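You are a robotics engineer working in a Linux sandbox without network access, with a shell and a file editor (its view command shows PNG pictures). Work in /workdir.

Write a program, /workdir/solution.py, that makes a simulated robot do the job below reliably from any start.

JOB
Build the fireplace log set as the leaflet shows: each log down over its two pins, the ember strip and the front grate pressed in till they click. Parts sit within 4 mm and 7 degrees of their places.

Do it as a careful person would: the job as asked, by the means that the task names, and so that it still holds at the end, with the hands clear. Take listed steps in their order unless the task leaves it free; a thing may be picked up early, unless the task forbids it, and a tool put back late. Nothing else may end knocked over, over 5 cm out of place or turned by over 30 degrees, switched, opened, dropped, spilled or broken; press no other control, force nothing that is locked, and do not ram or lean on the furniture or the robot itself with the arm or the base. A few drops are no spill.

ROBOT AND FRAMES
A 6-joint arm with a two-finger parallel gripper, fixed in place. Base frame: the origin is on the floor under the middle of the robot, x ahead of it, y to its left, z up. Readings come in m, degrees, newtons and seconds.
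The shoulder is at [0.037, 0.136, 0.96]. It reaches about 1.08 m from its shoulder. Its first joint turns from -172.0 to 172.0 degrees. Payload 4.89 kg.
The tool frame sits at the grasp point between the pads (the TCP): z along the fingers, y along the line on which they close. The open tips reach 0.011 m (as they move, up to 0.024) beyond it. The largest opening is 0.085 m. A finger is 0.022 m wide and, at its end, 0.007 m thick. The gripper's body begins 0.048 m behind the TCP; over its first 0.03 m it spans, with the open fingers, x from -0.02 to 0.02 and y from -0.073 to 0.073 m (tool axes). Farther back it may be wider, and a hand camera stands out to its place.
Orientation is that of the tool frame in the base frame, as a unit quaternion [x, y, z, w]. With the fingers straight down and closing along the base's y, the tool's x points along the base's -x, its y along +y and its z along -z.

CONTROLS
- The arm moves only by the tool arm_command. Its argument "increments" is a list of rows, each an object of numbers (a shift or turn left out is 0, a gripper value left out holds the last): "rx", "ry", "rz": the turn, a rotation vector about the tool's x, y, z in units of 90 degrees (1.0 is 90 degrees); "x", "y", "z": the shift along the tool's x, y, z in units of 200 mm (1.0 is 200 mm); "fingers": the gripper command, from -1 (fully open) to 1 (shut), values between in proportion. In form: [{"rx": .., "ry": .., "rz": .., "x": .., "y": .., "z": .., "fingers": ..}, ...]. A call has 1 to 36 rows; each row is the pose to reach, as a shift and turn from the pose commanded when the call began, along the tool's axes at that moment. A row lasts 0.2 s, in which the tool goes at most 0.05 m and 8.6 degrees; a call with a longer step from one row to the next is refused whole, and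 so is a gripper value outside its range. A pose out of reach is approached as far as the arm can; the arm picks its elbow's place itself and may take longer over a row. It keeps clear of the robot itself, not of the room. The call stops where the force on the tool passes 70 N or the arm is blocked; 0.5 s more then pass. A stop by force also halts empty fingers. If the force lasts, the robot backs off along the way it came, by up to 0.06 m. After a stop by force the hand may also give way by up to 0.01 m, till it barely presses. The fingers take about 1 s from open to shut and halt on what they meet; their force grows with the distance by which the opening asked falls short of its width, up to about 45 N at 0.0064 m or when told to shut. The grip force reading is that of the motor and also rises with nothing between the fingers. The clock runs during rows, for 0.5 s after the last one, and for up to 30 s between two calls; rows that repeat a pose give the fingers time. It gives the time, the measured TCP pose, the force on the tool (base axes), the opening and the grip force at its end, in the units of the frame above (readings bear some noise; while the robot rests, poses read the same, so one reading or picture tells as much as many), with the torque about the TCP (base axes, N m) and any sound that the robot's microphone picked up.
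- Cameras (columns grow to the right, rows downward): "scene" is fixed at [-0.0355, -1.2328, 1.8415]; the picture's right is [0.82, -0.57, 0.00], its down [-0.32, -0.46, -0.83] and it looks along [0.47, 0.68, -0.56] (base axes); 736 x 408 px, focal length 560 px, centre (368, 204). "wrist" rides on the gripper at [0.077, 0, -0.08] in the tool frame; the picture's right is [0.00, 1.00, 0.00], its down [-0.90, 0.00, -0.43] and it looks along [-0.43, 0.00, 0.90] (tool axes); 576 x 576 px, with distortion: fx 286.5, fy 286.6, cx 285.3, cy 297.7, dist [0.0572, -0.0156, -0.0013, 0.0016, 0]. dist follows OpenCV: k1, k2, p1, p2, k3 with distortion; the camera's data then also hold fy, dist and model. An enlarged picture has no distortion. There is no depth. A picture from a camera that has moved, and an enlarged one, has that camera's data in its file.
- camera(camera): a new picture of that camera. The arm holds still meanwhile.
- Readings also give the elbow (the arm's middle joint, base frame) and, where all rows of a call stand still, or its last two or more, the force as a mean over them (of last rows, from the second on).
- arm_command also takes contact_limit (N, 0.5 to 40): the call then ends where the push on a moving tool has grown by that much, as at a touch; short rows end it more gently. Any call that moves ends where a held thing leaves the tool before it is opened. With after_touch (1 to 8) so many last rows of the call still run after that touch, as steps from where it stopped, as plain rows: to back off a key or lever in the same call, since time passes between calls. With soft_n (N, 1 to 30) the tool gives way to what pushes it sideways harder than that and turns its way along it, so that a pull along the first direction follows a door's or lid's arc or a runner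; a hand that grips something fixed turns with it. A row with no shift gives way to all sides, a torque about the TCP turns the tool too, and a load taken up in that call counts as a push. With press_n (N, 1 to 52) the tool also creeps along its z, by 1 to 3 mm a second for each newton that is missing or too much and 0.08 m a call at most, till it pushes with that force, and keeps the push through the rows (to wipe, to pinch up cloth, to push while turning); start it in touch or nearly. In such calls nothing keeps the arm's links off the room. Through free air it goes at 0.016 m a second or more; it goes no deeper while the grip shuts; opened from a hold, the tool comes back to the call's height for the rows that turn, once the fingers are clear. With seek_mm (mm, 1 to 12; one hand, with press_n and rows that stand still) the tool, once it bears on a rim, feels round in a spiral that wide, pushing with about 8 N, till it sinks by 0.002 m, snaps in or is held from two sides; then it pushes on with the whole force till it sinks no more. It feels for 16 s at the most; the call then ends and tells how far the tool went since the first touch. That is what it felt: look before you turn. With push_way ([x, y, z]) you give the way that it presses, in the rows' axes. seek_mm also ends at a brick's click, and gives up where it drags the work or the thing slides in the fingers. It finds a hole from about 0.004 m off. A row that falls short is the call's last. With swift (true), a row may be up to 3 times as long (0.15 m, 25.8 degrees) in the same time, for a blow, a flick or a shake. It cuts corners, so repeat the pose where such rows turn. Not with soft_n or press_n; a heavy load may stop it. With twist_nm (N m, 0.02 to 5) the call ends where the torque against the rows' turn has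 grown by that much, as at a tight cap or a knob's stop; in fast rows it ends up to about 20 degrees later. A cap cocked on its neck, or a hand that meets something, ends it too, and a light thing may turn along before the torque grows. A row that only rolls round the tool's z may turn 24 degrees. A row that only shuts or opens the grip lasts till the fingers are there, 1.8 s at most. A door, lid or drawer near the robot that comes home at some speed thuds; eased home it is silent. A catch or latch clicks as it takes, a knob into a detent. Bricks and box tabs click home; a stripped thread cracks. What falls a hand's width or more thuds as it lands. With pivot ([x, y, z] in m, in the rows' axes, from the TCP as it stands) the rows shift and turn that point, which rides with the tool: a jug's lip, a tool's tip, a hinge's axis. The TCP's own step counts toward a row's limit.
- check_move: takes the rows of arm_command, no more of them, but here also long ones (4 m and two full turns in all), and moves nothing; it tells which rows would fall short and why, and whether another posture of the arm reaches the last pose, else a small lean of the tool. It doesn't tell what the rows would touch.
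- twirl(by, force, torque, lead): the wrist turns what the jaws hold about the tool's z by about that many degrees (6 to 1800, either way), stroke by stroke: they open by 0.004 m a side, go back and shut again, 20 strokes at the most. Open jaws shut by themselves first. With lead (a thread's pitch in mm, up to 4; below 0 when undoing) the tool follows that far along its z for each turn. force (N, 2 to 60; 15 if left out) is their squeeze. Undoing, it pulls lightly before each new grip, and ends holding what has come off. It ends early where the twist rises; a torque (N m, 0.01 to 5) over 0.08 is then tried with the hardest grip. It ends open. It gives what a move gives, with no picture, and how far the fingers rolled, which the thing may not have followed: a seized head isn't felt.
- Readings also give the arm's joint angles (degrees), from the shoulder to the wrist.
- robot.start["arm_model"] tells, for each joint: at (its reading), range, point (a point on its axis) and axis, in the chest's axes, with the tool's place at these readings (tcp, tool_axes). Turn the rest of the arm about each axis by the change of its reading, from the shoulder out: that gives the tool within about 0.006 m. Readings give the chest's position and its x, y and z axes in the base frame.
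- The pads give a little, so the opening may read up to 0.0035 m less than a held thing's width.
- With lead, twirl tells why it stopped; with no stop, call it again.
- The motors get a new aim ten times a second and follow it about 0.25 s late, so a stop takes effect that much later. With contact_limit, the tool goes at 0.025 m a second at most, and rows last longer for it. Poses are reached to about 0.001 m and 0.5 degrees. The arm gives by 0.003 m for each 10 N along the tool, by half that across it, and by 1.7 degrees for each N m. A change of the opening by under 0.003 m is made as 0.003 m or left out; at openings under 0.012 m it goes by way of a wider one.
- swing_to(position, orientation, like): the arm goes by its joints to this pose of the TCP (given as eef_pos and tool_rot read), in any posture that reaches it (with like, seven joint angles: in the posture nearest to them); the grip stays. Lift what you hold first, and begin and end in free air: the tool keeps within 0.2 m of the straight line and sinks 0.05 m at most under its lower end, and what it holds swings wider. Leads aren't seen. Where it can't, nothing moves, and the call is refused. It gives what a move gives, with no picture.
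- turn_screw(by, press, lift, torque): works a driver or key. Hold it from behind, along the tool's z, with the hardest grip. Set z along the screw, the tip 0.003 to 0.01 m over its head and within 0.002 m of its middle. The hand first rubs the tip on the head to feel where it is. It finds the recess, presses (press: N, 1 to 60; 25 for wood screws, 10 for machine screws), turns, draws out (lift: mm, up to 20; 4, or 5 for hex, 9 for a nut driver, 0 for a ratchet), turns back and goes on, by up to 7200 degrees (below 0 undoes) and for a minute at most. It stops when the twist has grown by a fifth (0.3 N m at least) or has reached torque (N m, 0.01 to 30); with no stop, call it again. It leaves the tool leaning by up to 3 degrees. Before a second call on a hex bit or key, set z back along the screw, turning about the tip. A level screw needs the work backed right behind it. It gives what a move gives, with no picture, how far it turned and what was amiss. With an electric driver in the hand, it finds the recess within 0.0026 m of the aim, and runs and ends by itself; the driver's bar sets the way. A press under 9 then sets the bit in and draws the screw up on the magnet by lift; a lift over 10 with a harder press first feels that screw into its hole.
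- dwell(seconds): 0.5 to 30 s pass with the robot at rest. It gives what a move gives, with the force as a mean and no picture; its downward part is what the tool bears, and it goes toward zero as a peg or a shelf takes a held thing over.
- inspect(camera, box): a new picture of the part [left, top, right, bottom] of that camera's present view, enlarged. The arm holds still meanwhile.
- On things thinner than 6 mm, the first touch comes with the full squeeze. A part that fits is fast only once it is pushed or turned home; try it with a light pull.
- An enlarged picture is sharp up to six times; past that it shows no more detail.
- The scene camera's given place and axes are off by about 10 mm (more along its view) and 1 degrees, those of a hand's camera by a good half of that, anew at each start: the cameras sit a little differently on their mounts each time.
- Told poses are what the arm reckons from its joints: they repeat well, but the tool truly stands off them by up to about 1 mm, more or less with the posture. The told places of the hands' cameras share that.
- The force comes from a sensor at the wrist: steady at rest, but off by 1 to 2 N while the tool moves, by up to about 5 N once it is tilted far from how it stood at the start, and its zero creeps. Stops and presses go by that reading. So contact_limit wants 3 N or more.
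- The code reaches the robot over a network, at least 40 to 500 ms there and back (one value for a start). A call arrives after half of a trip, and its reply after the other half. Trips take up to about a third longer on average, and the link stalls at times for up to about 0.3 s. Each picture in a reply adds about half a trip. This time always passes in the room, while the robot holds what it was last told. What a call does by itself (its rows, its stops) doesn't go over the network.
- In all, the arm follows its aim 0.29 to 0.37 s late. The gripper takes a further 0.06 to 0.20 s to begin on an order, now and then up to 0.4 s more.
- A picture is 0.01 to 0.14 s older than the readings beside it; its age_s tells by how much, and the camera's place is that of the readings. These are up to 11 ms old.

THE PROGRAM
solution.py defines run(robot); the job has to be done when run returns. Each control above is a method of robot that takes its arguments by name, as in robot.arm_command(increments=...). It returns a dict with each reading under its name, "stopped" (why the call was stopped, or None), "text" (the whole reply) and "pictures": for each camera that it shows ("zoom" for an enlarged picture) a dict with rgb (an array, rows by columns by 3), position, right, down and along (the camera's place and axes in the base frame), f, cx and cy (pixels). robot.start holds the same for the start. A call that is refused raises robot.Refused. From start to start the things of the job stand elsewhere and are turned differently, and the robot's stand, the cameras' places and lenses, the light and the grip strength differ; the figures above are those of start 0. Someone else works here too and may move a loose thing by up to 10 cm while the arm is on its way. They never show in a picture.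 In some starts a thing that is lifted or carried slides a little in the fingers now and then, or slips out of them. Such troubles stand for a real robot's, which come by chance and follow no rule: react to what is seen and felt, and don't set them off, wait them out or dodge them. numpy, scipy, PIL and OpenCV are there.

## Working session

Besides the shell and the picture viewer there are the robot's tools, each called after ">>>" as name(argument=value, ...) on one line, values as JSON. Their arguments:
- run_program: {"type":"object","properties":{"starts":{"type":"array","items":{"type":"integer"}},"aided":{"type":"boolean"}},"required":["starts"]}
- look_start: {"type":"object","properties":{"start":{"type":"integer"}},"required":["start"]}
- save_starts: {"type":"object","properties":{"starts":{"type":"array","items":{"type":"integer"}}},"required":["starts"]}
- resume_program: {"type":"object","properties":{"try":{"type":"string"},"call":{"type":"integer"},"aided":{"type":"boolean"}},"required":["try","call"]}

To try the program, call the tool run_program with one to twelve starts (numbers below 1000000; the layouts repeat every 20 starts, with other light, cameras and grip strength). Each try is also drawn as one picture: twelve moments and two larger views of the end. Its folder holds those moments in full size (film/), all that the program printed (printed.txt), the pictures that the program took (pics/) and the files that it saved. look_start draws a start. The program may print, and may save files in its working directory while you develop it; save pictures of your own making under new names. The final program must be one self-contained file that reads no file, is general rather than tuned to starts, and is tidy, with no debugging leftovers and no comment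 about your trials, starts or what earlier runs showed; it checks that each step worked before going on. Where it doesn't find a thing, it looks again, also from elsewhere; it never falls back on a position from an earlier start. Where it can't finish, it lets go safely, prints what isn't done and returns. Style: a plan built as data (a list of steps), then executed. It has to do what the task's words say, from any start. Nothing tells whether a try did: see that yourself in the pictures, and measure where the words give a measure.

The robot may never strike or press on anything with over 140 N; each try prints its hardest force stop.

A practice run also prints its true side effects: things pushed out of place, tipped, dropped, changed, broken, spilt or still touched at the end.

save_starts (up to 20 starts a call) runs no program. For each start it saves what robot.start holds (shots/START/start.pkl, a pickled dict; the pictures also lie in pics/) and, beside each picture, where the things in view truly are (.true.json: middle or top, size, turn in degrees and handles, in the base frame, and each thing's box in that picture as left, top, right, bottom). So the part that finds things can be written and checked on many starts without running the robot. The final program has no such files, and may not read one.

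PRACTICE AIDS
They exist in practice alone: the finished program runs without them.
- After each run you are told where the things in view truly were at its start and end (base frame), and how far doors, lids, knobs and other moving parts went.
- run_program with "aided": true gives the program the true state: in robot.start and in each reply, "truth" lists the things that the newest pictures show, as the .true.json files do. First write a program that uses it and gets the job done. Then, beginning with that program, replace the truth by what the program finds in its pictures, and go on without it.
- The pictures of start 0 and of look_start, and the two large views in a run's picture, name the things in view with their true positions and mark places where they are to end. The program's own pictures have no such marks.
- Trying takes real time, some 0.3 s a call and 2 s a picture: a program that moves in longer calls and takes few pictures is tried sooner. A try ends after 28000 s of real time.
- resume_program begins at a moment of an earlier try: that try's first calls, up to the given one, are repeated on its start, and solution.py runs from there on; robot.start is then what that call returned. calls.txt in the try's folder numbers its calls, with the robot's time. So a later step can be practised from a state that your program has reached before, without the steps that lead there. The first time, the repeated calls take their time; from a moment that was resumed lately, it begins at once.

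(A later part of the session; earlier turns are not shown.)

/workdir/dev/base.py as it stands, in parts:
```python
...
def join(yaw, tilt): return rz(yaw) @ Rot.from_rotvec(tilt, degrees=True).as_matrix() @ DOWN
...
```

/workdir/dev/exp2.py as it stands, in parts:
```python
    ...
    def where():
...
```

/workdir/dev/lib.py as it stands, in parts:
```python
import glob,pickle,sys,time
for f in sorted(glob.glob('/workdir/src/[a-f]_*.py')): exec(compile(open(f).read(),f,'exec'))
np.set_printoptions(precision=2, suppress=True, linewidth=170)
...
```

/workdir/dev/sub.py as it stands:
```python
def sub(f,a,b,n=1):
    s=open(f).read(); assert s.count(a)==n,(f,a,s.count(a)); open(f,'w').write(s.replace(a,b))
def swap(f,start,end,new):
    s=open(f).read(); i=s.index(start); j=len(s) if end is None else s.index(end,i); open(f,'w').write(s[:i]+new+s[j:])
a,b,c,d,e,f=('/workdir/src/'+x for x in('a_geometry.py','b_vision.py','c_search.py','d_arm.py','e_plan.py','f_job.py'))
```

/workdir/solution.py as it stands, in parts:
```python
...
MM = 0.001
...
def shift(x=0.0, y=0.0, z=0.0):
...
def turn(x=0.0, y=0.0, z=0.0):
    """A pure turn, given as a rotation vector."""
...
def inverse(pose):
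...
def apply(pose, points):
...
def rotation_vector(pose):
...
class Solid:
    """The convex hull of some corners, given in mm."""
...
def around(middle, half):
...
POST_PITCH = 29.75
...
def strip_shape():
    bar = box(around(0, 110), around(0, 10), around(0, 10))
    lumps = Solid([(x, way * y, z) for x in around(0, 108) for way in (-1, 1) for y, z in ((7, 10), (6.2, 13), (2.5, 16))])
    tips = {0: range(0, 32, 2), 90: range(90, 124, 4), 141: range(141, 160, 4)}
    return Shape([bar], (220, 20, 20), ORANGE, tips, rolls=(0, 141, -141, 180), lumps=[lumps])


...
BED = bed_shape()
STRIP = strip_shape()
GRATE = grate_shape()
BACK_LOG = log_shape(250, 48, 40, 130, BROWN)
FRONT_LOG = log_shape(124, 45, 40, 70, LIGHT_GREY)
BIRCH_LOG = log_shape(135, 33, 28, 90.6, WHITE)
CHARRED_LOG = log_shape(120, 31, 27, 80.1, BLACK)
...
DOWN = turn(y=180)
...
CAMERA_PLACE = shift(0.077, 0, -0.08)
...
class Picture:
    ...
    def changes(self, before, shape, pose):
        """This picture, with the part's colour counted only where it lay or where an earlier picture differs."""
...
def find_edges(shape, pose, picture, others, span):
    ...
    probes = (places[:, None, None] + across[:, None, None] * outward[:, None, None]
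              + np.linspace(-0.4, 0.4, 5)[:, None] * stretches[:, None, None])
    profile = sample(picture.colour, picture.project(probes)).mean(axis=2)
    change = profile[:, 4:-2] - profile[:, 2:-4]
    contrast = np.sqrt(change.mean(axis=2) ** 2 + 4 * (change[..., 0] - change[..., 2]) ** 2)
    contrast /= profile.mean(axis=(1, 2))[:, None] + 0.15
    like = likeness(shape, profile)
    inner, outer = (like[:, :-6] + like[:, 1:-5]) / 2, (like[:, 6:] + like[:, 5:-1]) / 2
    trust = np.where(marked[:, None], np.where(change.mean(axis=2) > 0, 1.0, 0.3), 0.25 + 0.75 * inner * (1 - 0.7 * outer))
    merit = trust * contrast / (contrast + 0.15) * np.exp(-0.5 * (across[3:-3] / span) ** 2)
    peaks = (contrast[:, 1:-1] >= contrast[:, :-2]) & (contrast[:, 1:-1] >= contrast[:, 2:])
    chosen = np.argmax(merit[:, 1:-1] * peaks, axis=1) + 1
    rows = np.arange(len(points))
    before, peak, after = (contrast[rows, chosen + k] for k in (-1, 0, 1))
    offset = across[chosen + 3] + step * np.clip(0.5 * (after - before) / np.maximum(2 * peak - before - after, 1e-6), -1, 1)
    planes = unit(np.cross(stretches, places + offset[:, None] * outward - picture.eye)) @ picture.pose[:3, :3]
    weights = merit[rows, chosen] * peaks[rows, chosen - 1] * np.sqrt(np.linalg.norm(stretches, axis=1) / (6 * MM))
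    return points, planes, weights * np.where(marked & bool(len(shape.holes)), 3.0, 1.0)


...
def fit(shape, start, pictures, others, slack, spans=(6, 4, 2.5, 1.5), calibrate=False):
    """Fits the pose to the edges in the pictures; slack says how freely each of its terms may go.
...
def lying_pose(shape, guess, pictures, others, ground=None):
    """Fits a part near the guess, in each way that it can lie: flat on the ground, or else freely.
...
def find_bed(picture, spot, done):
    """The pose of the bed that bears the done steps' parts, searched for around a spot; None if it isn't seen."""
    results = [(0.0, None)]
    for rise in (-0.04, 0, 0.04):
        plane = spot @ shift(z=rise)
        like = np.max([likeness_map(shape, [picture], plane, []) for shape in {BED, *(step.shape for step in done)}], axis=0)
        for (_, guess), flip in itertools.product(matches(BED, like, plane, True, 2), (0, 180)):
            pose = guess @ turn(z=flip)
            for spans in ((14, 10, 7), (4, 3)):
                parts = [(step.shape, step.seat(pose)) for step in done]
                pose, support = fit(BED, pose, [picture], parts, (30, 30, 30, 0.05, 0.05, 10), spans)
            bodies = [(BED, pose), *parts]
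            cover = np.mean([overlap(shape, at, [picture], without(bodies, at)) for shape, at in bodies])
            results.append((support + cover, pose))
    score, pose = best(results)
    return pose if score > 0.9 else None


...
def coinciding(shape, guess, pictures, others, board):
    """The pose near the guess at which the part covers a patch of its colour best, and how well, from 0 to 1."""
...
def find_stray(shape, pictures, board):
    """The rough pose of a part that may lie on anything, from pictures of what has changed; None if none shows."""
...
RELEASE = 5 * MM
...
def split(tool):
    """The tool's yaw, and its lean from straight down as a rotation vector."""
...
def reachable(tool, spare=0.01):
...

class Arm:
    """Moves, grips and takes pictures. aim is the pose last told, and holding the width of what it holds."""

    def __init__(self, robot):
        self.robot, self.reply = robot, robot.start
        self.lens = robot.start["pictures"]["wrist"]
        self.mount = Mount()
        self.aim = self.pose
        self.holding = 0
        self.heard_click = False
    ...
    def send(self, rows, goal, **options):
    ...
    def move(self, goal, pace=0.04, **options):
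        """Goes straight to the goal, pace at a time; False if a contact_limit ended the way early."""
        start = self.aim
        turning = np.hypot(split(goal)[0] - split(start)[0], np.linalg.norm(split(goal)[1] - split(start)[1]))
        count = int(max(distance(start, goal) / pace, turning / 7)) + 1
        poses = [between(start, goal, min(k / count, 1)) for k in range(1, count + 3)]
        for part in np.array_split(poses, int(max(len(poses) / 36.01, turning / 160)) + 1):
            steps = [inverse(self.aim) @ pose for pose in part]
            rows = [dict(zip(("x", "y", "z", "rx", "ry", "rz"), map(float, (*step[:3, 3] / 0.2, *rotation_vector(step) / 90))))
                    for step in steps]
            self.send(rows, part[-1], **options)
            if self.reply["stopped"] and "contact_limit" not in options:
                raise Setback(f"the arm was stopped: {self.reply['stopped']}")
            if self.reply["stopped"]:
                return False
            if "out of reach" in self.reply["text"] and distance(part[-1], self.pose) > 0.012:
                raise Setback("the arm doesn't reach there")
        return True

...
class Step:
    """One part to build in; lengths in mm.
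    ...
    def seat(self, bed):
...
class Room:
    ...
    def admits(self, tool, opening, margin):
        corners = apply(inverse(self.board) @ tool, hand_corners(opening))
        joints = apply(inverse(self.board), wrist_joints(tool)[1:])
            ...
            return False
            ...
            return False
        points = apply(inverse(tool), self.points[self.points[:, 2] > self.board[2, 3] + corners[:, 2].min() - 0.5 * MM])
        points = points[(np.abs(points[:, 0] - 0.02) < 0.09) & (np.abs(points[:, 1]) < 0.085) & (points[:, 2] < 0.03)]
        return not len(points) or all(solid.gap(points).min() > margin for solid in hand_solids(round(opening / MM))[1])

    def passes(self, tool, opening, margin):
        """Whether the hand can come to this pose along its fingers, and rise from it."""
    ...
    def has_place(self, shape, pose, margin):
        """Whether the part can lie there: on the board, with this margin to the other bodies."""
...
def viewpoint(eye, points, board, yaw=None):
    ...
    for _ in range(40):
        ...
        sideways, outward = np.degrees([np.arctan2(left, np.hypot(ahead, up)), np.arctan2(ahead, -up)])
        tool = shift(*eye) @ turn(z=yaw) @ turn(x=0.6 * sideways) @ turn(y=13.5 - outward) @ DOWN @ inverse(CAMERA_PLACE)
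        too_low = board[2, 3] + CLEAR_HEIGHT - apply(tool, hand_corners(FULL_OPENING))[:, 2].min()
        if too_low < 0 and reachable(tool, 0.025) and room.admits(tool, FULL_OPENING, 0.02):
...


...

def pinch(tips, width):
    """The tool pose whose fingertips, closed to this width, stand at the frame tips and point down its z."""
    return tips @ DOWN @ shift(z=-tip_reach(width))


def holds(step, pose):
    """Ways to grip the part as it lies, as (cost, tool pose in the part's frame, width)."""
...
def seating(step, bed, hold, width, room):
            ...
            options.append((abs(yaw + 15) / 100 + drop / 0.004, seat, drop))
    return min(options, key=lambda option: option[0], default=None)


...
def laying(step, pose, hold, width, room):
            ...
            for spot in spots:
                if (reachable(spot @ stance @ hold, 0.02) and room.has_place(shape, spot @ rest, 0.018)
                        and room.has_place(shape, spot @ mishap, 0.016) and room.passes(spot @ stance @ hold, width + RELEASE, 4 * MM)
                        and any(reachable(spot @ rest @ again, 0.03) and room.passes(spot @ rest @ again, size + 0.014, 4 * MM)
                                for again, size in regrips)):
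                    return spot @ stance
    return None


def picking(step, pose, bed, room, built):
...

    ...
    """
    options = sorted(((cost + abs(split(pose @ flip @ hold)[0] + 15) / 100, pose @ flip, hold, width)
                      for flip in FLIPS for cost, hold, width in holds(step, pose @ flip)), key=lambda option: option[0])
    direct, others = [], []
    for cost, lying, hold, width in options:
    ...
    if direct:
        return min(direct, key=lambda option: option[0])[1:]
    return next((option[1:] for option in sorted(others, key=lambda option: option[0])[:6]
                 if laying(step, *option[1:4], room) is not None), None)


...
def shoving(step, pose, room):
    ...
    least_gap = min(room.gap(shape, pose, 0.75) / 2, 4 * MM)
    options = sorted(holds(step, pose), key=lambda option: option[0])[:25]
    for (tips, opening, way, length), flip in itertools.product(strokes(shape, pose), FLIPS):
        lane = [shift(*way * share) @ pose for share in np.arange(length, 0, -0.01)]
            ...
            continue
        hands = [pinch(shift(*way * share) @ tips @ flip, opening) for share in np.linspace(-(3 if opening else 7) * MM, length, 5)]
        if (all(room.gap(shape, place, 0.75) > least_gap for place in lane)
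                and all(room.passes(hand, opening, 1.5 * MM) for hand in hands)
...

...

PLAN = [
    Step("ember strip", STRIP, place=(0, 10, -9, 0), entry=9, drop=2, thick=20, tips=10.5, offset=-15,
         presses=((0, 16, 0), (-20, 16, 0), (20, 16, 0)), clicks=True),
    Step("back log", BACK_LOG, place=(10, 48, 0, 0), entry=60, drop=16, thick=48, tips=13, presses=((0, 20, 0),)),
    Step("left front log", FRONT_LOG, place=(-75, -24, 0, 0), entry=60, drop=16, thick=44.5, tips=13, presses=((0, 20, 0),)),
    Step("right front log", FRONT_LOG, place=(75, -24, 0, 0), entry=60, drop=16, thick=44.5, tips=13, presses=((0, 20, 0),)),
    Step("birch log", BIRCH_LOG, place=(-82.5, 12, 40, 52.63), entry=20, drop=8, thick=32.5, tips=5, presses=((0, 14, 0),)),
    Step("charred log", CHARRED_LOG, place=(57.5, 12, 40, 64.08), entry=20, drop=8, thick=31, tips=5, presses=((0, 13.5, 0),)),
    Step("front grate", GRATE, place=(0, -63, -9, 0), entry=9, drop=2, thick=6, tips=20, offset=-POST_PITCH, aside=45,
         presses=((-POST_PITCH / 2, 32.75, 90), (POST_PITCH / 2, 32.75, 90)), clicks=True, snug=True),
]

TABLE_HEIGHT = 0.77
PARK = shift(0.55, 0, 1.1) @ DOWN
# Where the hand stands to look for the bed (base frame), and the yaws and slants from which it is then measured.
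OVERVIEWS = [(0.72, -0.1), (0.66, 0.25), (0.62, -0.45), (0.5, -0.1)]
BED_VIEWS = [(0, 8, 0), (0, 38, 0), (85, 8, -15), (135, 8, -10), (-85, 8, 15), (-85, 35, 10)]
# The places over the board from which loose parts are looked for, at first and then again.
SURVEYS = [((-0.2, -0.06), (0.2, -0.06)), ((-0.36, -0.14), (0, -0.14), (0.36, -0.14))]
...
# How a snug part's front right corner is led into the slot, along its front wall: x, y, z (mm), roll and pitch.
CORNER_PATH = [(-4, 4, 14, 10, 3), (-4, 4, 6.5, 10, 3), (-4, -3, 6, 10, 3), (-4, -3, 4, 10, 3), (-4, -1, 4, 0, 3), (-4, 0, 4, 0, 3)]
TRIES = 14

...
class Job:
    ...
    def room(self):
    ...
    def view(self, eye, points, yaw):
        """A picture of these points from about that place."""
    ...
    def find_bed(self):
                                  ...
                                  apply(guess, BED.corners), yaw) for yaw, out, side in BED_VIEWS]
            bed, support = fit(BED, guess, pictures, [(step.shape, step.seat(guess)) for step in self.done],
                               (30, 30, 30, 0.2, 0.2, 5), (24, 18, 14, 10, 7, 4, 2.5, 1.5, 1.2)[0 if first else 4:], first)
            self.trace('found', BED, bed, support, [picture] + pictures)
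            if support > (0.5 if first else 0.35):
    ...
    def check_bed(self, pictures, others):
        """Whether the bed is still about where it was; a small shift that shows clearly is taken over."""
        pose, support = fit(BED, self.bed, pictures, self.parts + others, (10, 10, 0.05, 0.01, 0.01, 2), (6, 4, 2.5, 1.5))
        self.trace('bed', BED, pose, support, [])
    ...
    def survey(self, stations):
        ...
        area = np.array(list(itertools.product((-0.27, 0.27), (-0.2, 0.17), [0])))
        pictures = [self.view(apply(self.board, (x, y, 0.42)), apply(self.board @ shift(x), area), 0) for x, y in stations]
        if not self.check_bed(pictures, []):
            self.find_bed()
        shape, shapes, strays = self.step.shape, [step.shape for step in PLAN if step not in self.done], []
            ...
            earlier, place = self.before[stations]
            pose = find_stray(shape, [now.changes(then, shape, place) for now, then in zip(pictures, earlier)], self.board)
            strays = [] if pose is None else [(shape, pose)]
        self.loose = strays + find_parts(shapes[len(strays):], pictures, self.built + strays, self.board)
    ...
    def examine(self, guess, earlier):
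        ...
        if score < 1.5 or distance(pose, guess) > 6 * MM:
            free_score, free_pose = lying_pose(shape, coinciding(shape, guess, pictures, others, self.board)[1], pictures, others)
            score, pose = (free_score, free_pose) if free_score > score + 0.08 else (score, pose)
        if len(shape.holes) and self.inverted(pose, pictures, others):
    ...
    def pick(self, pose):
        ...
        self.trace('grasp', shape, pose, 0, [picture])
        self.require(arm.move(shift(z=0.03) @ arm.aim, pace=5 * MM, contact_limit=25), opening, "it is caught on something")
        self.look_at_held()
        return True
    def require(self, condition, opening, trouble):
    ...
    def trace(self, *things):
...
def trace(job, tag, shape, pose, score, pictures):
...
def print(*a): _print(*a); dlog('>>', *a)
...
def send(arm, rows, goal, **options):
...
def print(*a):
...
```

```bash
cd /workdir/dev && python3 - <<'E'
from sub import *
sub(a,'''    lumps = Solid([(x, way * y, z) for x in around(0, 108) for way in (-1, 1) for y, z in ((7, 10), (6.2, 13), (2.5, 16))])
''','''    crest = (7, 10), (6.2, 13), (2.5, 16)
    lumps = Solid([(x, way * y, z) for x in around(0, 108) for way in (-1, 1) for y, z in crest])
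''')
sub(b,'''    trust = np.where(marked[:, None], np.where(change.mean(axis=2) > 0, 1.0, 0.3), 0.25 + 0.75 * inner * (1 - 0.7 * outer))
''','''    darker_inside = np.where(change.mean(axis=2) > 0, 1.0, 0.3)
    trust = np.where(marked[:, None], darker_inside, 0.25 + 0.75 * inner * (1 - 0.7 * outer))
''')
sub(b,'''    offset = across[chosen + 3] + step * np.clip(0.5 * (after - before) / np.maximum(2 * peak - before - after, 1e-6), -1, 1)
''','''    summit = 0.5 * (after - before) / np.maximum(2 * peak - before - after, 1e-6)
    offset = across[chosen + 3] + step * np.clip(summit, -1, 1)
''')
sub(c,'''    results = [(0.0, None)]
''','''    results, shapes = [(0.0, None)], {BED, *(step.shape for step in done)}
''')
sub(c,'for shape in {BED, *(step.shape for step in done)}], axis=0)','for shape in shapes], axis=0)')
sub(d,'''            steps = [inverse(self.aim) @ pose for pose in part]
            rows = [dict(zip(("x", "y", "z", "rx", "ry", "rz"), map(float, (*step[:3, 3] / 0.2, *rotation_vector(step) / 90))))
                    for step in steps]
            self.send(rows, part[-1], **options)
''','''            self.send([row_for(inverse(self.aim) @ pose) for pose in part], part[-1], **options)
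''')
sub(d,'''class Arm:
''','''def row_for(change):
    """The row of arm_command that shifts and turns the tool by this change."""
    values = *change[:3, 3] / 0.2, *rotation_vector(change) / 90
    return dict(zip(("x", "y", "z", "rx", "ry", "rz"), map(float, values)))


class Arm:
''')
sub(e,'''        points = apply(inverse(tool), self.points[self.points[:, 2] > self.board[2, 3] + corners[:, 2].min() - 0.5 * MM])
''','''        lowest = self.board[2, 3] + corners[:, 2].min()
        points = apply(inverse(tool), self.points[self.points[:, 2] > lowest - 0.5 * MM])
''')
sub(e,'''        tool = shift(*eye) @ turn(z=yaw) @ turn(x=0.6 * sideways) @ turn(y=13.5 - outward) @ DOWN @ inverse(CAMERA_PLACE)
''','''        facing = turn(z=yaw) @ turn(x=0.6 * sideways) @ turn(y=13.5 - outward) @ DOWN
        tool = shift(*eye) @ facing @ inverse(CAMERA_PLACE)
''')
sub(e,'''                if (reachable(spot @ stance @ hold, 0.02) and room.has_place(shape, spot @ rest, 0.018)
                        and room.has_place(shape, spot @ mishap, 0.016) and room.passes(spot @ stance @ hold, width + RELEASE, 4 * MM)
                        and any(reachable(spot @ rest @ again, 0.03) and room.passes(spot @ rest @ again, size + 0.014, 4 * MM)
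                                for again, size in regrips)):
''','''                tool, lying = spot @ stance @ hold, spot @ rest
                if (reachable(tool, 0.02) and room.has_place(shape, lying, 0.018)
                        and room.has_place(shape, spot @ mishap, 0.016) and room.passes(tool, width + RELEASE, 4 * MM)
                        and any(reachable(lying @ again, 0.03) and room.passes(lying @ again, size + 0.014, 4 * MM)
                                for again, size in regrips)):
''')
sub(e,'''    options = sorted(((cost + abs(split(pose @ flip @ hold)[0] + 15) / 100, pose @ flip, hold, width)
                      for flip in FLIPS for cost, hold, width in holds(step, pose @ flip)), key=lambda option: option[0])
''','''    options = cheapest_first((cost + abs(split(pose @ flip @ hold)[0] + 15) / 100, pose @ flip, hold, width)
                             for flip in FLIPS for cost, hold, width in holds(step, pose @ flip))
''')
sub(e,'''        return min(direct, key=lambda option: option[0])[1:]
    return next((option[1:] for option in sorted(others, key=lambda option: option[0])[:6]
''','''        return cheapest_first(direct)[0][1:]
    return next((option[1:] for option in cheapest_first(others)[:6]
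''')
sub(e,'''    return min(options, key=lambda option: option[0], default=None)
''','''    return cheapest_first(options)[0] if options else None
''')
sub(e,'''    options = sorted(holds(step, pose), key=lambda option: option[0])[:25]
''','''    options = cheapest_first(holds(step, pose))[:25]
''')
sub(e,'''def pinch(tips, width):
''','''def cheapest_first(options):
    """Sorts (cost, ...) options."""
    return sorted(options, key=lambda option: option[0])


def pinch(tips, width):
''')
sub(e,'''        hands = [pinch(shift(*way * share) @ tips @ flip, opening) for share in np.linspace(-(3 if opening else 7) * MM, length, 5)]
''','''        run_up = (3 if opening else 7) * MM
        hands = [pinch(shift(*way * share) @ tips @ flip, opening) for share in np.linspace(-run_up, length, 5)]
''')
swap(f,'PLAN = [','TABLE_HEIGHT','''PLAN = [
    Step("ember strip", STRIP, place=(0, 10, -9, 0), entry=9, drop=2, clicks=True,
         thick=20, tips=10.5, offset=-15, presses=((0, 16, 0), (-20, 16, 0), (20, 16, 0))),
    Step("back log", BACK_LOG, place=(10, 48, 0, 0), entry=60, drop=16,
         thick=48, tips=13, presses=((0, 20, 0),)),
    Step("left front log", FRONT_LOG, place=(-75, -24, 0, 0), entry=60, drop=16,
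         thick=44.5, tips=13, presses=((0, 20, 0),)),
    Step("right front log", FRONT_LOG, place=(75, -24, 0, 0), entry=60, drop=16,
         thick=44.5, tips=13, presses=((0, 20, 0),)),
    Step("birch log", BIRCH_LOG, place=(-82.5, 12, 40, 52.63), entry=20, drop=8,
         thick=32.5, tips=5, presses=((0, 14, 0),)),
    Step("charred log", CHARRED_LOG, place=(57.5, 12, 40, 64.08), entry=20, drop=8,
         thick=31, tips=5, presses=((0, 13.5, 0),)),
    Step("front grate", GRATE, place=(0, -63, -9, 0), entry=9, drop=2, clicks=True, snug=True, aside=45,
         thick=6, tips=20, offset=-POST_PITCH, presses=((-POST_PITCH / 2, 32.75, 90), (POST_PITCH / 2, 32.75, 90))),
]

''')
sub(f,'''CORNER_PATH = [(-4, 4, 14, 10, 3), (-4, 4, 6.5, 10, 3), (-4, -3, 6, 10, 3), (-4, -3, 4, 10, 3), (-4, -1, 4, 0, 3), (-4, 0, 4, 0, 3)]''',
'''CORNER_PATH = [(-4, 4, 14, 10, 3), (-4, 4, 6.5, 10, 3), (-4, -3, 6, 10, 3),
               (-4, -3, 4, 10, 3), (-4, -1, 4, 0, 3), (-4, 0, 4, 0, 3)]''')
sub(f,'''            bed, support = fit(BED, guess, pictures, [(step.shape, step.seat(guess)) for step in self.done],
                               (30, 30, 30, 0.2, 0.2, 5), (24, 18, 14, 10, 7, 4, 2.5, 1.5, 1.2)[0 if first else 4:], first)
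''','''            spans = ((24, 18, 14, 10) if first else ()) + (7, 4, 2.5, 1.5, 1.2)
            bed, support = fit(BED, guess, pictures, [(step.shape, step.seat(guess)) for step in self.done],
                               (30, 30, 30, 0.2, 0.2, 5), spans, calibrate=first)
''')
sub(f,'(10, 10, 0.05, 0.01, 0.01, 2), (6, 4, 2.5, 1.5))','(10, 10, 0.05, 0.01, 0.01, 2))')
sub(f,'''        pictures = [self.view(apply(self.board, (x, y, 0.42)), apply(self.board @ shift(x), area), 0) for x, y in stations]
''','''        pictures = [self.view(apply(self.board, (x, y, 0.42)), apply(self.board @ shift(x), area), 0)
                    for x, y in stations]
''')
sub(f,'''            pose = find_stray(shape, [now.changes(then, shape, place) for now, then in zip(pictures, earlier)], self.board)
''','''            changes = [now.changes(then, shape, place) for now, then in zip(pictures, earlier)]
            pose = find_stray(shape, changes, self.board)
''')
sub(f,'''            free_score, free_pose = lying_pose(shape, coinciding(shape, guess, pictures, others, self.board)[1], pictures, others)
''','''            _, rough = coinciding(shape, guess, pictures, others, self.board)
            free_score, free_pose = lying_pose(shape, rough, pictures, others)
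''')
sub(f,'''        self.require(arm.move(shift(z=0.03) @ arm.aim, pace=5 * MM, contact_limit=25), opening, "it is caught on something")
''','''        lifted = arm.move(shift(z=0.03) @ arm.aim, pace=5 * MM, contact_limit=25)
        self.require(lifted, opening, "it is caught on something")
''')
E
cd /workdir && cat > build.sh <<'E'
#!/bin/bash
cd /workdir; python3 - "$@" <<'P'
import ast, glob, re, sys
s = '\n\n\n'.join(open(f).read().strip('\n') for f in sorted(glob.glob('src/[a-f]_*.py'))) + '\n'
if len(sys.argv) == 1:
    s = re.sub(r'\n    def trace(_stop)?\(self, \*things\):\n        pass\n', '', s)
    s = re.sub(r'(?m)^ *self\.trace(_stop)?\(.*\n', '', s)
    assert 'trace' not in s
for x in sys.argv[1:]:
    s += open(f'dev/{x}.py').read()
ast.parse(s); open('solution.py', 'w').write(s); print(s.count('\n'), 'lines')
P
E
./build.sh; awk 'length>120' solution.py; tail -32 solution.py; cd dev; time python3 t11.py | tail -25
```

```text
1569 lines
        if not self.pick(pose):
            return False
        perched = abs(self.step.shape.lowest(pose) - self.board[2, 3]) > 5 * MM
        if (perched and self.free_spot() is not None) or not self.insert():
            self.set_down()
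            return False
        if not self.sits():
            raise Setback("it doesn't sit in its place")
        return True

    def build(self, step):
        """Carries out one step, starting over after each setback; whether its part is in place."""
        self.step, self.before, self.arm.heard_click = step, {}, False
        for _ in range(TRIES):
            try:
                if self.clicked or self.attempt():
                    self.done.append(step)
                    return True
            except self.troubles as trouble:
                print(f"{step.name}: {trouble}")
                self.let_go()
        return False


def run(robot):
    job = Job(robot)
    for step in PLAN:
        if not job.build(step):
            break
    job.let_go(PARK)
    missing = [step.name for step in PLAN if step not in job.done]
    print("Not done: " + ", ".join(missing) if missing else "The log set is built.")
1 1 0.8 [-15,-90,0°,11>-90,0] [0,0,0°,11>-90,2] [0,0,0°,11>-90,4] [0,0,0°,11>-90,4] [0,0,0°,11>-37,0] [0,-20,0°,11>-26,0] [-30,0,0°,11>-90,0]
2 1 0.8 [-15,-88,0°,11>-88,0] [0,-8,0°,11>-88,2] [0,2,0°,11>-88,4] [0,2,0°,11>-88,4] [0,2,0°,11>-35,0] [0,2,0°,11>-24,0] [-30,2,0°,11>-88,0]
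3 1 0.7 [-15,-86,0°,11>-86,0] [0,4,0°,11>-86,2] [0,4,0°,11>-86,4] [0,4,0°,11>-86,4] [0,4,0°,11>-33,0] [0,4,0°,11>-22,0] [-30,4,0°,11>-86,0]
4 1 4.5 [-15,-91,0°,11>-91,0] [0,-1,0°,11>-91,2] [0,-1,0°,11>-91,4] [0,-1,0°,11>-91,4] [0,-1,0°,11>-38,0] [0,-1,0°,11>-27,0] [0,-101,40°,7 lay -220,-140,h180 r98 y-1 40°][-0,-1,50°,7 lay -220,-140,h180 r0 y-1 48°][-30,-91,0°,11>-91,0]
4 -1 1.2 [-15,-91,0°,11>-91,0] [0,-1,0°,11>-91,2] [0,-1,0°,11>-91,4] [0,-1,0°,11>-91,4] [0,-1,0°,11>-38,0] [0,-1,0°,11>-27,0] [-0,79,50°,7 lay 300,-40,h45 r0 y44 48°][-30,-46,0°,11>-91,0]
5 1 1.8 [-15,-89,0°,11>-89,0] [0,1,0°,11>-89,2] [0,1,0°,11>-89,4] [0,1,0°,11>-89,4] [0,1,0°,11>-36,0] [0,1,0°,11>-25,0] [0,-89,40°,7 lay 260,-30,h45 r98 y-134 40°][-0,-134,50°,7 lay 300,-50,h45 r0 y-134 48°][-30,-44,0°,11>-89,0]
5 -1 1.2 [-15,-89,0°,11>-89,0] [0,1,0°,11>-89,2] [0,1,0°,11>-89,4] [0,1,0°,11>-89,4] [0,1,0°,11>-36,0] [0,1,0°,11>-25,0] [-0,91,50°,7 lay 300,-30,h45 r0 y46 48°][-30,-44,0°,11>-89,0]
6 1 0.7 [-15,-92,0°,11>-92,0] [0,-2,0°,11>-92,2] [0,-91,0°,11>-92,4] [0,-2,0°,11>-92,4] [0,-2,0°,11>-39,0] [0,-2,0°,11>-28,0] [-30,-2,0°,11>-92,0]
7 1 2.7 [-15,-87,0°,11>-87,0] [0,3,0°,11>-87,2] [0,3,0°,11>-87,4] [0,3,0°,11>-87,4] [49,-3,10°,3>-34,0] [0,3,0°,11>-23,0] [0,-70,40°,7 lay 260,-30,h45 r98 y-132 40°][-0,-132,50°,7 lay 280,-40,h45 r0 y-132 48°][-30,-42,0°,11>-87,0]
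7 -1 2.1 [-15,-87,0°,11>-87,0] [0,3,0°,11>-87,2] [0,3,0°,11>-87,4] [0,3,0°,11>-87,4] [49,-3,10°,3>-34,0] [0,3,0°,11>-23,0] [-0,110,50°,7 lay 300,-50,h45 r0 y48 48°][-30,-42,0°,11>-87,0]
8 1 0.7 [-15,-89,0°,11>-89,0] [0,1,0°,11>-89,2] [0,1,0°,11>-89,4] [0,1,0°,11>-89,4] [0,1,0°,11>-36,0] [0,1,0°,11>-25,0] [-30,1,0°,11>-89,0]
9 1 0.7 [-15,-91,0°,11>-91,0] [0,2,0°,11>-91,2] [0,-1,0°,11>-91,4] [0,-1,0°,11>-91,4] [0,-1,0°,11>-38,0] [0,-1,0°,11>-27,0] [-30,-1,0°,11>-91,0]
10 1 0.7 [-15,-89,0°,11>-89,0] [0,1,0°,11>-89,2] [0,1,0°,11>-89,4] [0,1,0°,11>-89,4] [0,1,0°,11>-36,0] [0,1,0°,11>-25,0] [-30,1,0°,11>-89,0]
11 1 0.7 [-15,-90,0°,11>-90,0] [0,0,0°,11>-90,2] [0,0,0°,11>-90,4] [0,0,0°,11>-90,4] [0,0,0°,11>-37,0] [0,0,0°,11>-26,0] [-30,0,0°,11>-90,0]
12 1 1.5 [0,-86,22°,11 lay -20,-130,h180 r28 y93 40°][-15,-87,0°,11>-87,0] [0,3,0°,11>-87,2] [0,3,0°,11>-87,4] [0,3,0°,11>-87,4] [0,3,0°,11>-34,0] [0,3,0°,11>-23,0] [-30,3,10°,11>-87,0]
12 -1 1.9 [0,-86,0°,3 lay -20,-120,h0 r-90 y-87 0°][0,-87,22°,8 lay -20,-130,h0 r-28 y-87 40°][-15,-87,0°,11>-87,0] [0,3,0°,11>-87,2] [0,3,0°,11>-87,4] [0,3,0°,11>-87,4] [0,3,0°,11>-34,0] [0,3,0°,11>-23,0] [-30,3,10°,11>-87,0]
13 1 1.3 [0,-77,22°,11 lay -20,-130,h180 r28 y91 40°][-15,-89,0°,11>-89,0] [0,1,0°,11>-89,2] [0,1,0°,11>-89,4] [0,1,0°,11>-89,4] [0,1,0°,11>-36,0] [0,1,0°,11>-25,0] [-30,1,0°,11>-89,0]
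13 -1 1.3 [0,-77,22°,11 lay -20,-130,h0 r-28 y-89 40°][-15,-89,0°,11>-89,0] [0,1,0°,11>-89,2] [0,1,0°,11>-89,4] [0,1,0°,11>-89,4] [0,1,0°,11>-36,0] [0,1,0°,11>-25,0] [-30,1,0°,11>-89,0]
14 1 0.7 [-15,-91,0°,11>-91,0] [0,-9,0°,11>-91,2] [0,-1,0°,11>-91,4] [0,-1,0°,11>-91,4] [0,-1,0°,11>-38,0] [0,-1,0°,11>-27,0] [-30,-1,0°,11>-91,0]
15 1 2.0 [0,-73,22°,11 lay -40,-130,h180 r28 y89 40°][-15,-91,0°,11>-91,0] [0,-1,0°,11>-91,2] [0,-1,0°,11>-91,4] [0,-1,0°,11>-91,4] [0,-1,0°,11>-38,0] [0,-1,0°,11>-27,0] [-0,74,50°,7 lay 360,-20,h90 r0 y-91 48°][-30,-1,0°,11>-91,0]
15 -1 2.5 [0,-73,22°,11 lay -40,-130,h0 r-28 y-91 40°][-15,-91,0°,11>-91,0] [0,-1,0°,11>-91,2] [0,-1,0°,11>-91,4] [0,-1,0°,11>-91,4] [0,-1,0°,11>-38,0] [0,-1,0°,11>-27,0] [0,74,40°,7 lay 260,-30,h-135 r-98 y44 40°][-0,-136,50°,7 lay 280,-40,h-45 r0 y-46 48°][-30,44,0°,11>-91,0]
16 1 0.7 [-15,-90,0°,11>-90,0] [0,5,0°,11>-90,2] [0,0,0°,11>-90,4] [0,0,0°,11>-90,4] [0,0,0°,11>-37,0] [0,-23,0°,11>-26,0] [-30,0,0°,11>-90,0]
17 1 0.7 [-15,-86,0°,11>-86,0] [0,4,0°,11>-86,2] [0,4,0°,11>-86,4] [0,4,0°,11>-86,4] [0,4,0°,11>-33,0] [0,4,0°,11>-22,0] [-30,4,0°,11>-86,0]
18 1 0.7 [-15,-89,0°,11>-89,0] [0,1,0°,11>-89,2] [0,1,0°,11>-89,4] [0,1,0°,11>-89,4] [0,1,0°,11>-36,0] [0,1,0°,11>-25,0] [-30,1,0°,11>-89,0]
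19 1 0.7 [-15,-87,0°,11>-87,0] [0,3,0°,11>-87,2] [0,3,0°,11>-87,4] [0,3,0°,11>-87,4] [0,3,0°,11>-34,0] [0,3,0°,11>-23,0] [-30,3,0°,11>-87,0]
real	0m35.762s
user	0m35.603s
sys	0m0.094s
```

```bash
cd /workdir && ./build.sh overlay
```

```text
1649 lines
```

>>> run_program(starts=[221,222,223,225,228,229,230,231,234,236,237,238])

```text
start 221: the program ran to its end; ended at 648 s after 316 calls; force stops 0; side effects: none; picture: runs/032_start221/film.png
truly, at the start (base frame, m): log bed middle [0.826, -0.108, 0.79], turned -90.0 degrees; back log middle [0.829, 0.242, 0.77], turned 0.0 degrees; front log middle [0.753, 0.158, 0.77], turned 0.0 degrees; front log middle [0.908, 0.147, 0.77], turned 0.0 degrees; birch log middle [0.854, -0.323, 0.764], turned 0.0 degrees; charred log middle [0.778, -0.399, 0.764], turned 160.0 degrees; ember strip middle [0.704, -0.107, 0.763], turned -90.0 degrees; front grate middle [0.823, -0.463, 0.776], turned 0.0 degrees
truly, at the end (base frame, m): log bed middle [0.826, -0.108, 0.79], turned -90.0 degrees; back log middle [0.874, -0.117, 0.79], turned -91.0 degrees; front log middle [0.803, -0.032, 0.79], turned -89.0 degrees; front log middle [0.801, -0.182, 0.79], turned 90.0 degrees; birch log middle [0.838, -0.025, 0.824], turned -38.0 degrees; charred log middle [0.837, -0.165, 0.824], turned 154.0 degrees; ember strip middle [0.836, -0.108, 0.774], turned -90.0 degrees; front grate middle [0.763, -0.107, 0.787], turned -90.0 degrees
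ember strip: it slipped out of the fingers
The log set is built.

start 222: the program ran to its end; ended at 554 s after 282 calls; force stops 0; side effects: none; picture: runs/032_start222/film.png
truly, at the start (base frame, m): log bed middle [0.774, -0.052, 0.79], turned -88.0 degrees; back log middle [0.777, 0.334, 0.77], turned -8.0 degrees; front log middle [0.69, 0.21, 0.77], turned 2.0 degrees; front log middle [0.845, 0.205, 0.77], turned 2.0 degrees; birch log middle [0.812, -0.266, 0.764], turned 2.0 degrees; charred log middle [0.754, -0.338, 0.764], turned 2.0 degrees; ember strip middle [0.652, -0.057, 0.763], turned -88.0 degrees; front grate middle [0.787, -0.407, 0.776], turned 2.0 degrees
truly, at the end (base frame, m): log bed middle [0.774, -0.053, 0.79], turned -88.0 degrees; back log middle [0.822, -0.06, 0.79], turned -88.0 degrees; front log middle [0.752, -0.128, 0.79], turned -88.0 degrees; front log middle [0.748, 0.022, 0.79], turned -87.0 degrees; birch log middle [0.783, 0.031, 0.824], turned -35.0 degrees; charred log middle [0.789, -0.109, 0.824], turned -24.0 degrees; ember strip middle [0.784, -0.052, 0.774], turned -88.0 degrees; front grate middle [0.711, -0.055, 0.787], turned -88.0 degrees; plywood board middle [0.774, -0.052, 0.746], turned -88.0 degrees
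The log set is built.

start 223: the program ran to its end; ended at 695 s after 299 calls; force stops 0; side effects: none; picture: runs/032_start223/film.png
truly, at the start (base frame, m): log bed middle [0.828, -0.022, 0.79], turned -86.0 degrees; back log middle [0.806, 0.327, 0.77], turned 4.0 degrees; front log middle [0.736, 0.238, 0.77], turned 4.0 degrees; front log middle [0.892, 0.237, 0.77], turned 4.0 degrees; birch log middle [0.871, -0.235, 0.764], turned 4.0 degrees; charred log middle [0.816, -0.308, 0.764], turned 4.0 degrees; ember strip middle [0.706, -0.03, 0.763], turned -86.0 degrees; front grate middle [0.85, -0.376, 0.776], turned 4.0 degrees; plywood board middle [0.828, -0.022, 0.746], turned -86.0 degrees
truly, at the end (base frame, m): log bed middle [0.828, -0.022, 0.79], turned -86.0 degrees; back log middle [0.877, -0.029, 0.79], turned -86.0 degrees; front log middle [0.808, -0.099, 0.79], turned -86.0 degrees; front log middle [0.8, 0.051, 0.79], turned -85.0 degrees; birch log middle [0.835, 0.061, 0.824], turned -34.0 degrees; charred log middle [0.843, -0.079, 0.824], turned -22.0 degrees; ember strip middle [0.838, -0.022, 0.774], turned -86.0 degrees; front grate middle [0.765, -0.026, 0.787], turned -86.0 degrees
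right front log: it was moved
The log set is built.

start 225: the program ran to its end; ended at 704 s after 361 calls; force stops 0; side effects: none; picture: runs/032_start225/film.png
truly, at the start (base frame, m): log bed middle [0.83, 0.0, 0.79], turned -89.0 degrees; back log middle [0.826, 0.35, 0.77], turned 1.0 degrees; front log middle [0.752, 0.264, 0.77], turned 1.0 degrees; front log middle [0.907, 0.255, 0.77], turned 1.0 degrees; birch log middle [0.862, -0.215, 0.764], turned 1.0 degrees; charred log middle [0.803, -0.286, 0.764], turned 1.0 degrees; ember strip middle [0.708, -0.002, 0.763], turned -89.0 degrees; front grate middle [0.851, -0.36, 0.756], turned 1.0 degrees
truly, at the end (base frame, m): log bed middle [0.83, -0.001, 0.79], turned -89.0 degrees; back log middle [0.877, -0.01, 0.79], turned -89.0 degrees; front log middle [0.805, 0.074, 0.79], turned -88.0 degrees; front log middle [0.806, -0.075, 0.79], turned -90.0 degrees; birch log middle [0.841, 0.081, 0.824], turned -37.0 degrees; charred log middle [0.842, -0.058, 0.824], turned -25.0 degrees; ember strip middle [0.84, 0.0, 0.774], turned -89.0 degrees; front grate middle [0.767, -0.001, 0.787], turned -89.0 degrees
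left front log: it slipped out of the fingers
The log set is built.

start 228: the program ran to its end; ended at 537 s after 289 calls; force stops 0; side effects: none; picture: runs/032_start228/film.png
truly, at the start (base frame, m): log bed middle [0.807, -0.17, 0.79], turned -89.0 degrees; back log middle [0.804, 0.179, 0.77], turned 1.0 degrees; front log middle [0.729, 0.094, 0.77], turned 1.0 degrees; front log middle [0.885, 0.085, 0.77], turned 1.0 degrees; birch log middle [0.84, -0.385, 0.764], turned 1.0 degrees; charred log middle [0.78, -0.456, 0.764], turned 1.0 degrees; ember strip middle [0.685, -0.172, 0.763], turned -89.0 degrees; front grate middle [0.811, -0.525, 0.776], turned 1.0 degrees
truly, at the end (base frame, m): log bed middle [0.808, -0.171, 0.79], turned -89.0 degrees; back log middle [0.856, -0.18, 0.79], turned -89.0 degrees; front log middle [0.784, -0.246, 0.79], turned -90.0 degrees; front log middle [0.782, -0.095, 0.79], turned -90.0 degrees; birch log middle [0.818, -0.088, 0.824], turned -37.0 degrees; charred log middle [0.82, -0.227, 0.824], turned -25.0 degrees; ember strip middle [0.818, -0.17, 0.774], turned -89.0 degrees; front grate middle [0.745, -0.171, 0.787], turned -89.0 degrees
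The log set is built.

start 229: the program ran to its end; ended at 614 s after 286 calls; force stops 0; side effects: none; picture: runs/032_start229/film.png
truly, at the start (base frame, m): log bed middle [0.751, -0.063, 0.79], turned -91.0 degrees; back log middle [0.766, 0.31, 0.77], turned -178.0 degrees; front log middle [0.683, 0.204, 0.77], turned -1.0 degrees; front log middle [0.838, 0.19, 0.77], turned -1.0 degrees; birch log middle [0.775, -0.278, 0.764], turned -1.0 degrees; charred log middle [0.714, -0.347, 0.764], turned -1.0 degrees; ember strip middle [0.629, -0.06, 0.763], turned -91.0 degrees; front grate middle [0.742, -0.418, 0.776], turned -1.0 degrees; plywood board middle [0.751, -0.063, 0.746], turned -91.0 degrees
truly, at the end (base frame, m): log bed middle [0.751, -0.063, 0.79], turned -91.0 degrees; back log middle [0.799, -0.074, 0.79], turned 89.0 degrees; front log middle [0.725, -0.137, 0.79], turned -92.0 degrees; front log middle [0.729, 0.013, 0.79], turned -90.0 degrees; birch log middle [0.766, 0.019, 0.824], turned -39.0 degrees; charred log middle [0.761, -0.12, 0.824], turned -27.0 degrees; ember strip middle [0.761, -0.063, 0.774], turned -91.0 degrees; front grate middle [0.688, -0.061, 0.787], turned -91.0 degrees; plywood board middle [0.751, -0.063, 0.746], turned -91.0 degrees
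The log set is built.

start 230: the program ran to its end; ended at 550 s after 308 calls; force stops 0; side effects: none; picture: runs/032_start230/film.png
truly, at the start (base frame, m): log bed middle [0.709, -0.124, 0.79], turned -89.0 degrees; back log middle [0.705, 0.226, 0.77], turned 1.0 degrees; front log middle [0.631, 0.14, 0.77], turned 1.0 degrees; front log middle [0.786, 0.132, 0.77], turned 1.0 degrees; birch log middle [0.741, -0.339, 0.764], turned 1.0 degrees; charred log middle [0.682, -0.409, 0.764], turned 1.0 degrees; ember strip middle [0.587, -0.125, 0.763], turned -89.0 degrees; front grate middle [0.712, -0.479, 0.776], turned 1.0 degrees
truly, at the end (base frame, m): log bed middle [0.709, -0.124, 0.79], turned -89.0 degrees; back log middle [0.758, -0.134, 0.79], turned -89.0 degrees; front log middle [0.685, -0.199, 0.79], turned -89.0 degrees; front log middle [0.684, -0.049, 0.79], turned -88.0 degrees; birch log middle [0.72, -0.042, 0.824], turned -37.0 degrees; charred log middle [0.721, -0.182, 0.824], turned -25.0 degrees; ember strip middle [0.719, -0.124, 0.774], turned -89.0 degrees; front grate middle [0.646, -0.125, 0.787], turned -89.0 degrees; plywood board middle [0.709, -0.124, 0.746], turned -89.0 degrees
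right front log: it was moved
The log set is built.

start 231: the program ran to its end; ended at 574 s after 292 calls; force stops 0; side effects: none; picture: runs/032_start231/film.png
truly, at the start (base frame, m): log bed middle [0.808, -0.12, 0.79], turned -91.0 degrees; back log middle [0.811, 0.23, 0.77], turned -1.0 degrees; front log middle [0.735, 0.146, 0.77], turned -1.0 degrees; front log middle [0.89, 0.134, 0.77], turned -1.0 degrees; birch log middle [0.836, -0.335, 0.764], turned -1.0 degrees; charred log middle [0.776, -0.405, 0.764], turned -1.0 degrees; ember strip middle [0.686, -0.119, 0.763], turned -91.0 degrees; front grate middle [0.805, -0.475, 0.776], turned -1.0 degrees
truly, at the end (base frame, m): log bed middle [0.808, -0.12, 0.79], turned -90.0 degrees; back log middle [0.857, -0.13, 0.79], turned -91.0 degrees; front log middle [0.784, -0.195, 0.79], turned -90.0 degrees; front log middle [0.785, -0.045, 0.79], turned 91.0 degrees; birch log middle [0.821, -0.037, 0.824], turned -38.0 degrees; charred log middle [0.82, -0.178, 0.824], turned -26.0 degrees; ember strip middle [0.818, -0.12, 0.774], turned -90.0 degrees; front grate middle [0.745, -0.12, 0.787], turned -90.0 degrees
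The log set is built.

start 234: the program ran to its end; ended at 886 s after 416 calls; force stops 0; side effects: none; picture: runs/032_start234/film.png
truly, at the start (base frame, m): log bed middle [0.82, -0.11, 0.79], turned -91.0 degrees; back log middle [0.826, 0.277, 0.77], turned 171.0 degrees; front log middle [0.751, 0.156, 0.77], turned -1.0 degrees; front log middle [0.905, 0.143, 0.77], turned -1.0 degrees; birch log middle [0.846, -0.326, 0.764], turned -1.0 degrees; charred log middle [0.785, -0.395, 0.764], turned -1.0 degrees; ember strip middle [0.699, -0.108, 0.763], turned -91.0 degrees; front grate middle [0.814, -0.465, 0.776], turned -1.0 degrees
truly, at the end (base frame, m): log bed middle [0.825, -0.111, 0.79], turned -91.0 degrees; back log middle [0.874, -0.122, 0.79], turned 89.0 degrees; front log middle [0.799, -0.185, 0.79], turned -91.0 degrees; front log middle [0.803, -0.036, 0.79], turned 90.0 degrees; birch log middle [0.839, -0.029, 0.824], turned -39.0 degrees; charred log middle [0.836, -0.169, 0.824], turned -27.0 degrees; ember strip middle [0.835, -0.111, 0.774], turned -91.0 degrees; front grate middle [0.762, -0.11, 0.787], turned -91.0 degrees
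ember strip: it doesn't sit in its place
The log set is built.

start 236: the program ran to its end; ended at 596 s after 324 calls; force stops 0; side effects: none; picture: runs/032_start236/film.png
truly, at the start (base frame, m): log bed middle [0.772, -0.071, 0.79], turned -90.0 degrees; back log middle [0.764, 0.32, 0.77], turned -175.0 degrees; front log middle [0.695, 0.194, 0.77], turned 0.0 degrees; front log middle [0.85, 0.185, 0.77], turned 0.0 degrees; birch log middle [0.803, -0.286, 0.764], turned 0.0 degrees; charred log middle [0.757, -0.354, 0.764], turned -23.0 degrees; ember strip middle [0.65, -0.072, 0.763], turned -90.0 degrees; front grate middle [0.774, -0.426, 0.776], turned 0.0 degrees; plywood board middle [0.772, -0.071, 0.746], turned -90.0 degrees
truly, at the end (base frame, m): log bed middle [0.772, -0.071, 0.79], turned -90.0 degrees; back log middle [0.821, -0.081, 0.79], turned 90.0 degrees; front log middle [0.748, -0.147, 0.79], turned -89.0 degrees; front log middle [0.747, 0.004, 0.79], turned -88.0 degrees; birch log middle [0.783, 0.011, 0.824], turned -37.0 degrees; charred log middle [0.784, -0.129, 0.824], turned -26.0 degrees; ember strip middle [0.782, -0.071, 0.774], turned -90.0 degrees; front grate middle [0.709, -0.072, 0.787], turned -90.0 degrees; plywood board middle [0.772, -0.071, 0.746], turned -90.0 degrees
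back log: it has shifted in the fingers
The log set is built.

start 237: the program ran to its end; ended at 741 s after 393 calls; force stops 0; side effects: none; picture: runs/032_start237/film.png
truly, at the start (base frame, m): log bed middle [0.719, -0.065, 0.79], turned -86.0 degrees; back log middle [0.696, 0.284, 0.77], turned 4.0 degrees; front log middle [0.627, 0.194, 0.77], turned 4.0 degrees; front log middle [0.782, 0.195, 0.77], turned 4.0 degrees; birch log middle [0.763, -0.278, 0.764], turned 4.0 degrees; charred log middle [0.708, -0.351, 0.764], turned 4.0 degrees; ember strip middle [0.598, -0.073, 0.763], turned -86.0 degrees; front grate middle [0.743, -0.419, 0.776], turned 4.0 degrees; plywood board middle [0.719, -0.065, 0.746], turned -86.0 degrees
truly, at the end (base frame, m): log bed middle [0.72, -0.065, 0.79], turned -86.0 degrees; back log middle [0.769, -0.072, 0.79], turned -86.0 degrees; front log middle [0.701, -0.142, 0.79], turned -86.0 degrees; front log middle [0.691, 0.008, 0.79], turned 95.0 degrees; birch log middle [0.726, 0.018, 0.824], turned -34.0 degrees; charred log middle [0.736, -0.121, 0.824], turned -22.0 degrees; ember strip middle [0.73, -0.065, 0.774], turned -86.0 degrees; front grate middle [0.657, -0.069, 0.787], turned -86.0 degrees; plywood board middle [0.72, -0.065, 0.746], turned -86.0 degrees
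The log set is built.

start 238: the program ran to its end; ended at 627 s after 290 calls; force stops 0; side effects: none; picture: runs/032_start238/film.png
truly, at the start (base frame, m): log bed middle [0.771, -0.127, 0.79], turned -89.0 degrees; back log middle [0.762, 0.223, 0.77], turned 1.0 degrees; front log middle [0.69, 0.136, 0.77], turned 1.0 degrees; front log middle [0.845, 0.13, 0.77], turned 1.0 degrees; birch log middle [0.807, -0.341, 0.764], turned 1.0 degrees; charred log middle [0.749, -0.413, 0.764], turned 1.0 degrees; ember strip middle [0.649, -0.13, 0.763], turned -89.0 degrees; front grate middle [0.78, -0.482, 0.776], turned 1.0 degrees
truly, at the end (base frame, m): log bed middle [0.772, -0.127, 0.79], turned -89.0 degrees; back log middle [0.821, -0.135, 0.79], turned -89.0 degrees; front log middle [0.749, -0.202, 0.79], turned -89.0 degrees; front log middle [0.746, -0.053, 0.79], turned -87.0 degrees; birch log middle [0.781, -0.044, 0.824], turned -36.0 degrees; charred log middle [0.785, -0.185, 0.824], turned -24.0 degrees; ember strip middle [0.782, -0.127, 0.774], turned -89.0 degrees; front grate middle [0.709, -0.129, 0.787], turned -89.0 degrees; plywood board middle [0.771, -0.127, 0.746], turned -89.0 degrees
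The log set is built.
```

```bash
cd /workdir && python3 dev/summ.py 032 | cut -c1-210
```

```text
== 032_start221
    call 46 90.5 ['stopped in row 3: the held thing left the tool']
   >> ember strip: it slipped out of the fingers
   148 306s held front log 0.74 [-75. -23.9 96.2] h179.5 p-0.6 r0.9 slid [ 0.3 0. -4.5] [ 0.9 -0.5 0. ] w44.4
== 032_start222
   83 163s held back log 0.59 [10.5 49. 89.3] h0.1 p-0.4 r-0.4 slid [ 0.4 -0. -10.4] [-0.4 -0.4 -0. ] w48.4
   118 236s held front log 0.74 [-74.8 -23.9 94.8] h0.3 p-0.4 r-1.0 slid [ 0.1 0. -5.4] [-0.8 -0.1 -0. ] w44.4
== 032_start223
   >> right front log: it was moved
== 032_start225
   77 149s held back log 0.74 [-349.7 1.4 27.4] h90.1 p-1.8 r-0.6 slid [ 1.2 0. -3. ] [ 0.1 -1.8 0. ] w48.5
    call 114 223.7 ['stopped in row 4: the held thing left the tool']
   >> left front log: it slipped out of the fingers
   273 528s held front grate 0.92 [349.3 17. 17. ] h90.3 p-0.1 r98.4 slid [ 0. -0.5 6.4] [ 0.3 -0.1 0. ] w6.0
   273 528s lay front grate 0.00 [259.5 -20.2 -11.2] h45.0 p0.0 r98.0 
   301 589s lay front grate 0.00 [299.5 -50.3 -12.4] h45.0 p0.0 r0.0 
== 032_start228
   124 233s held front log 0.88 [-75. -24.2 94.2] h0.2 p0.1 r0.7 slid [ 0.2 0. -6. ] [ 0.8 0.1 -0. ] w44.3
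   257 474s held front grate 0.88 [357.7 -3.5 1.6] h90.0 p1.0 r0.5 slid [ -2.9 0.2 -15.3] [ 0.5 0.9 -0. ] w6.7
== 032_start229
== 032_start230
   >> right front log: it was moved
== 032_start231
   161 324s held front log 0.74 [ 74.8 -24.3 95.2] h-0.1 p-0.5 r0.4 slid [ 0.3 0. -5.7] [ 0.3 -0.1 -0. ] w44.5
== 032_start234
   49 103s held ember strip 0.61 [-0.1 9.7 30.3] h0.1 p0.1 r3.6 slid [-0. 0. 0.4] [ 3.7 0.2 -0. ] w20.2
   >> ember strip: it doesn't sit in its place
   145 293s lay ember strip 0.00 [-100.8 -114.5 -10. ] h180.0 p0.0 r0.0 
== 032_start236
   >> back log: it has shifted in the fingers
   92 164s lay back log 0.00 [ 0. -120. 0.] h-0.0 p0.0 r-0.0 
== 032_start237
   177 338s held front log 0.72 [ 76.1 -23.5 96. ] h-0.0 p0.2 r-0.2 slid [ 0.8 -0. -4. ] [-0.1 0.4 -0. ] w44.3
   206 392s lay front log 0.00 [ 44.6 -120.3 0. ] h-0.1 p0.0 r-0.0 
== 032_start238
```

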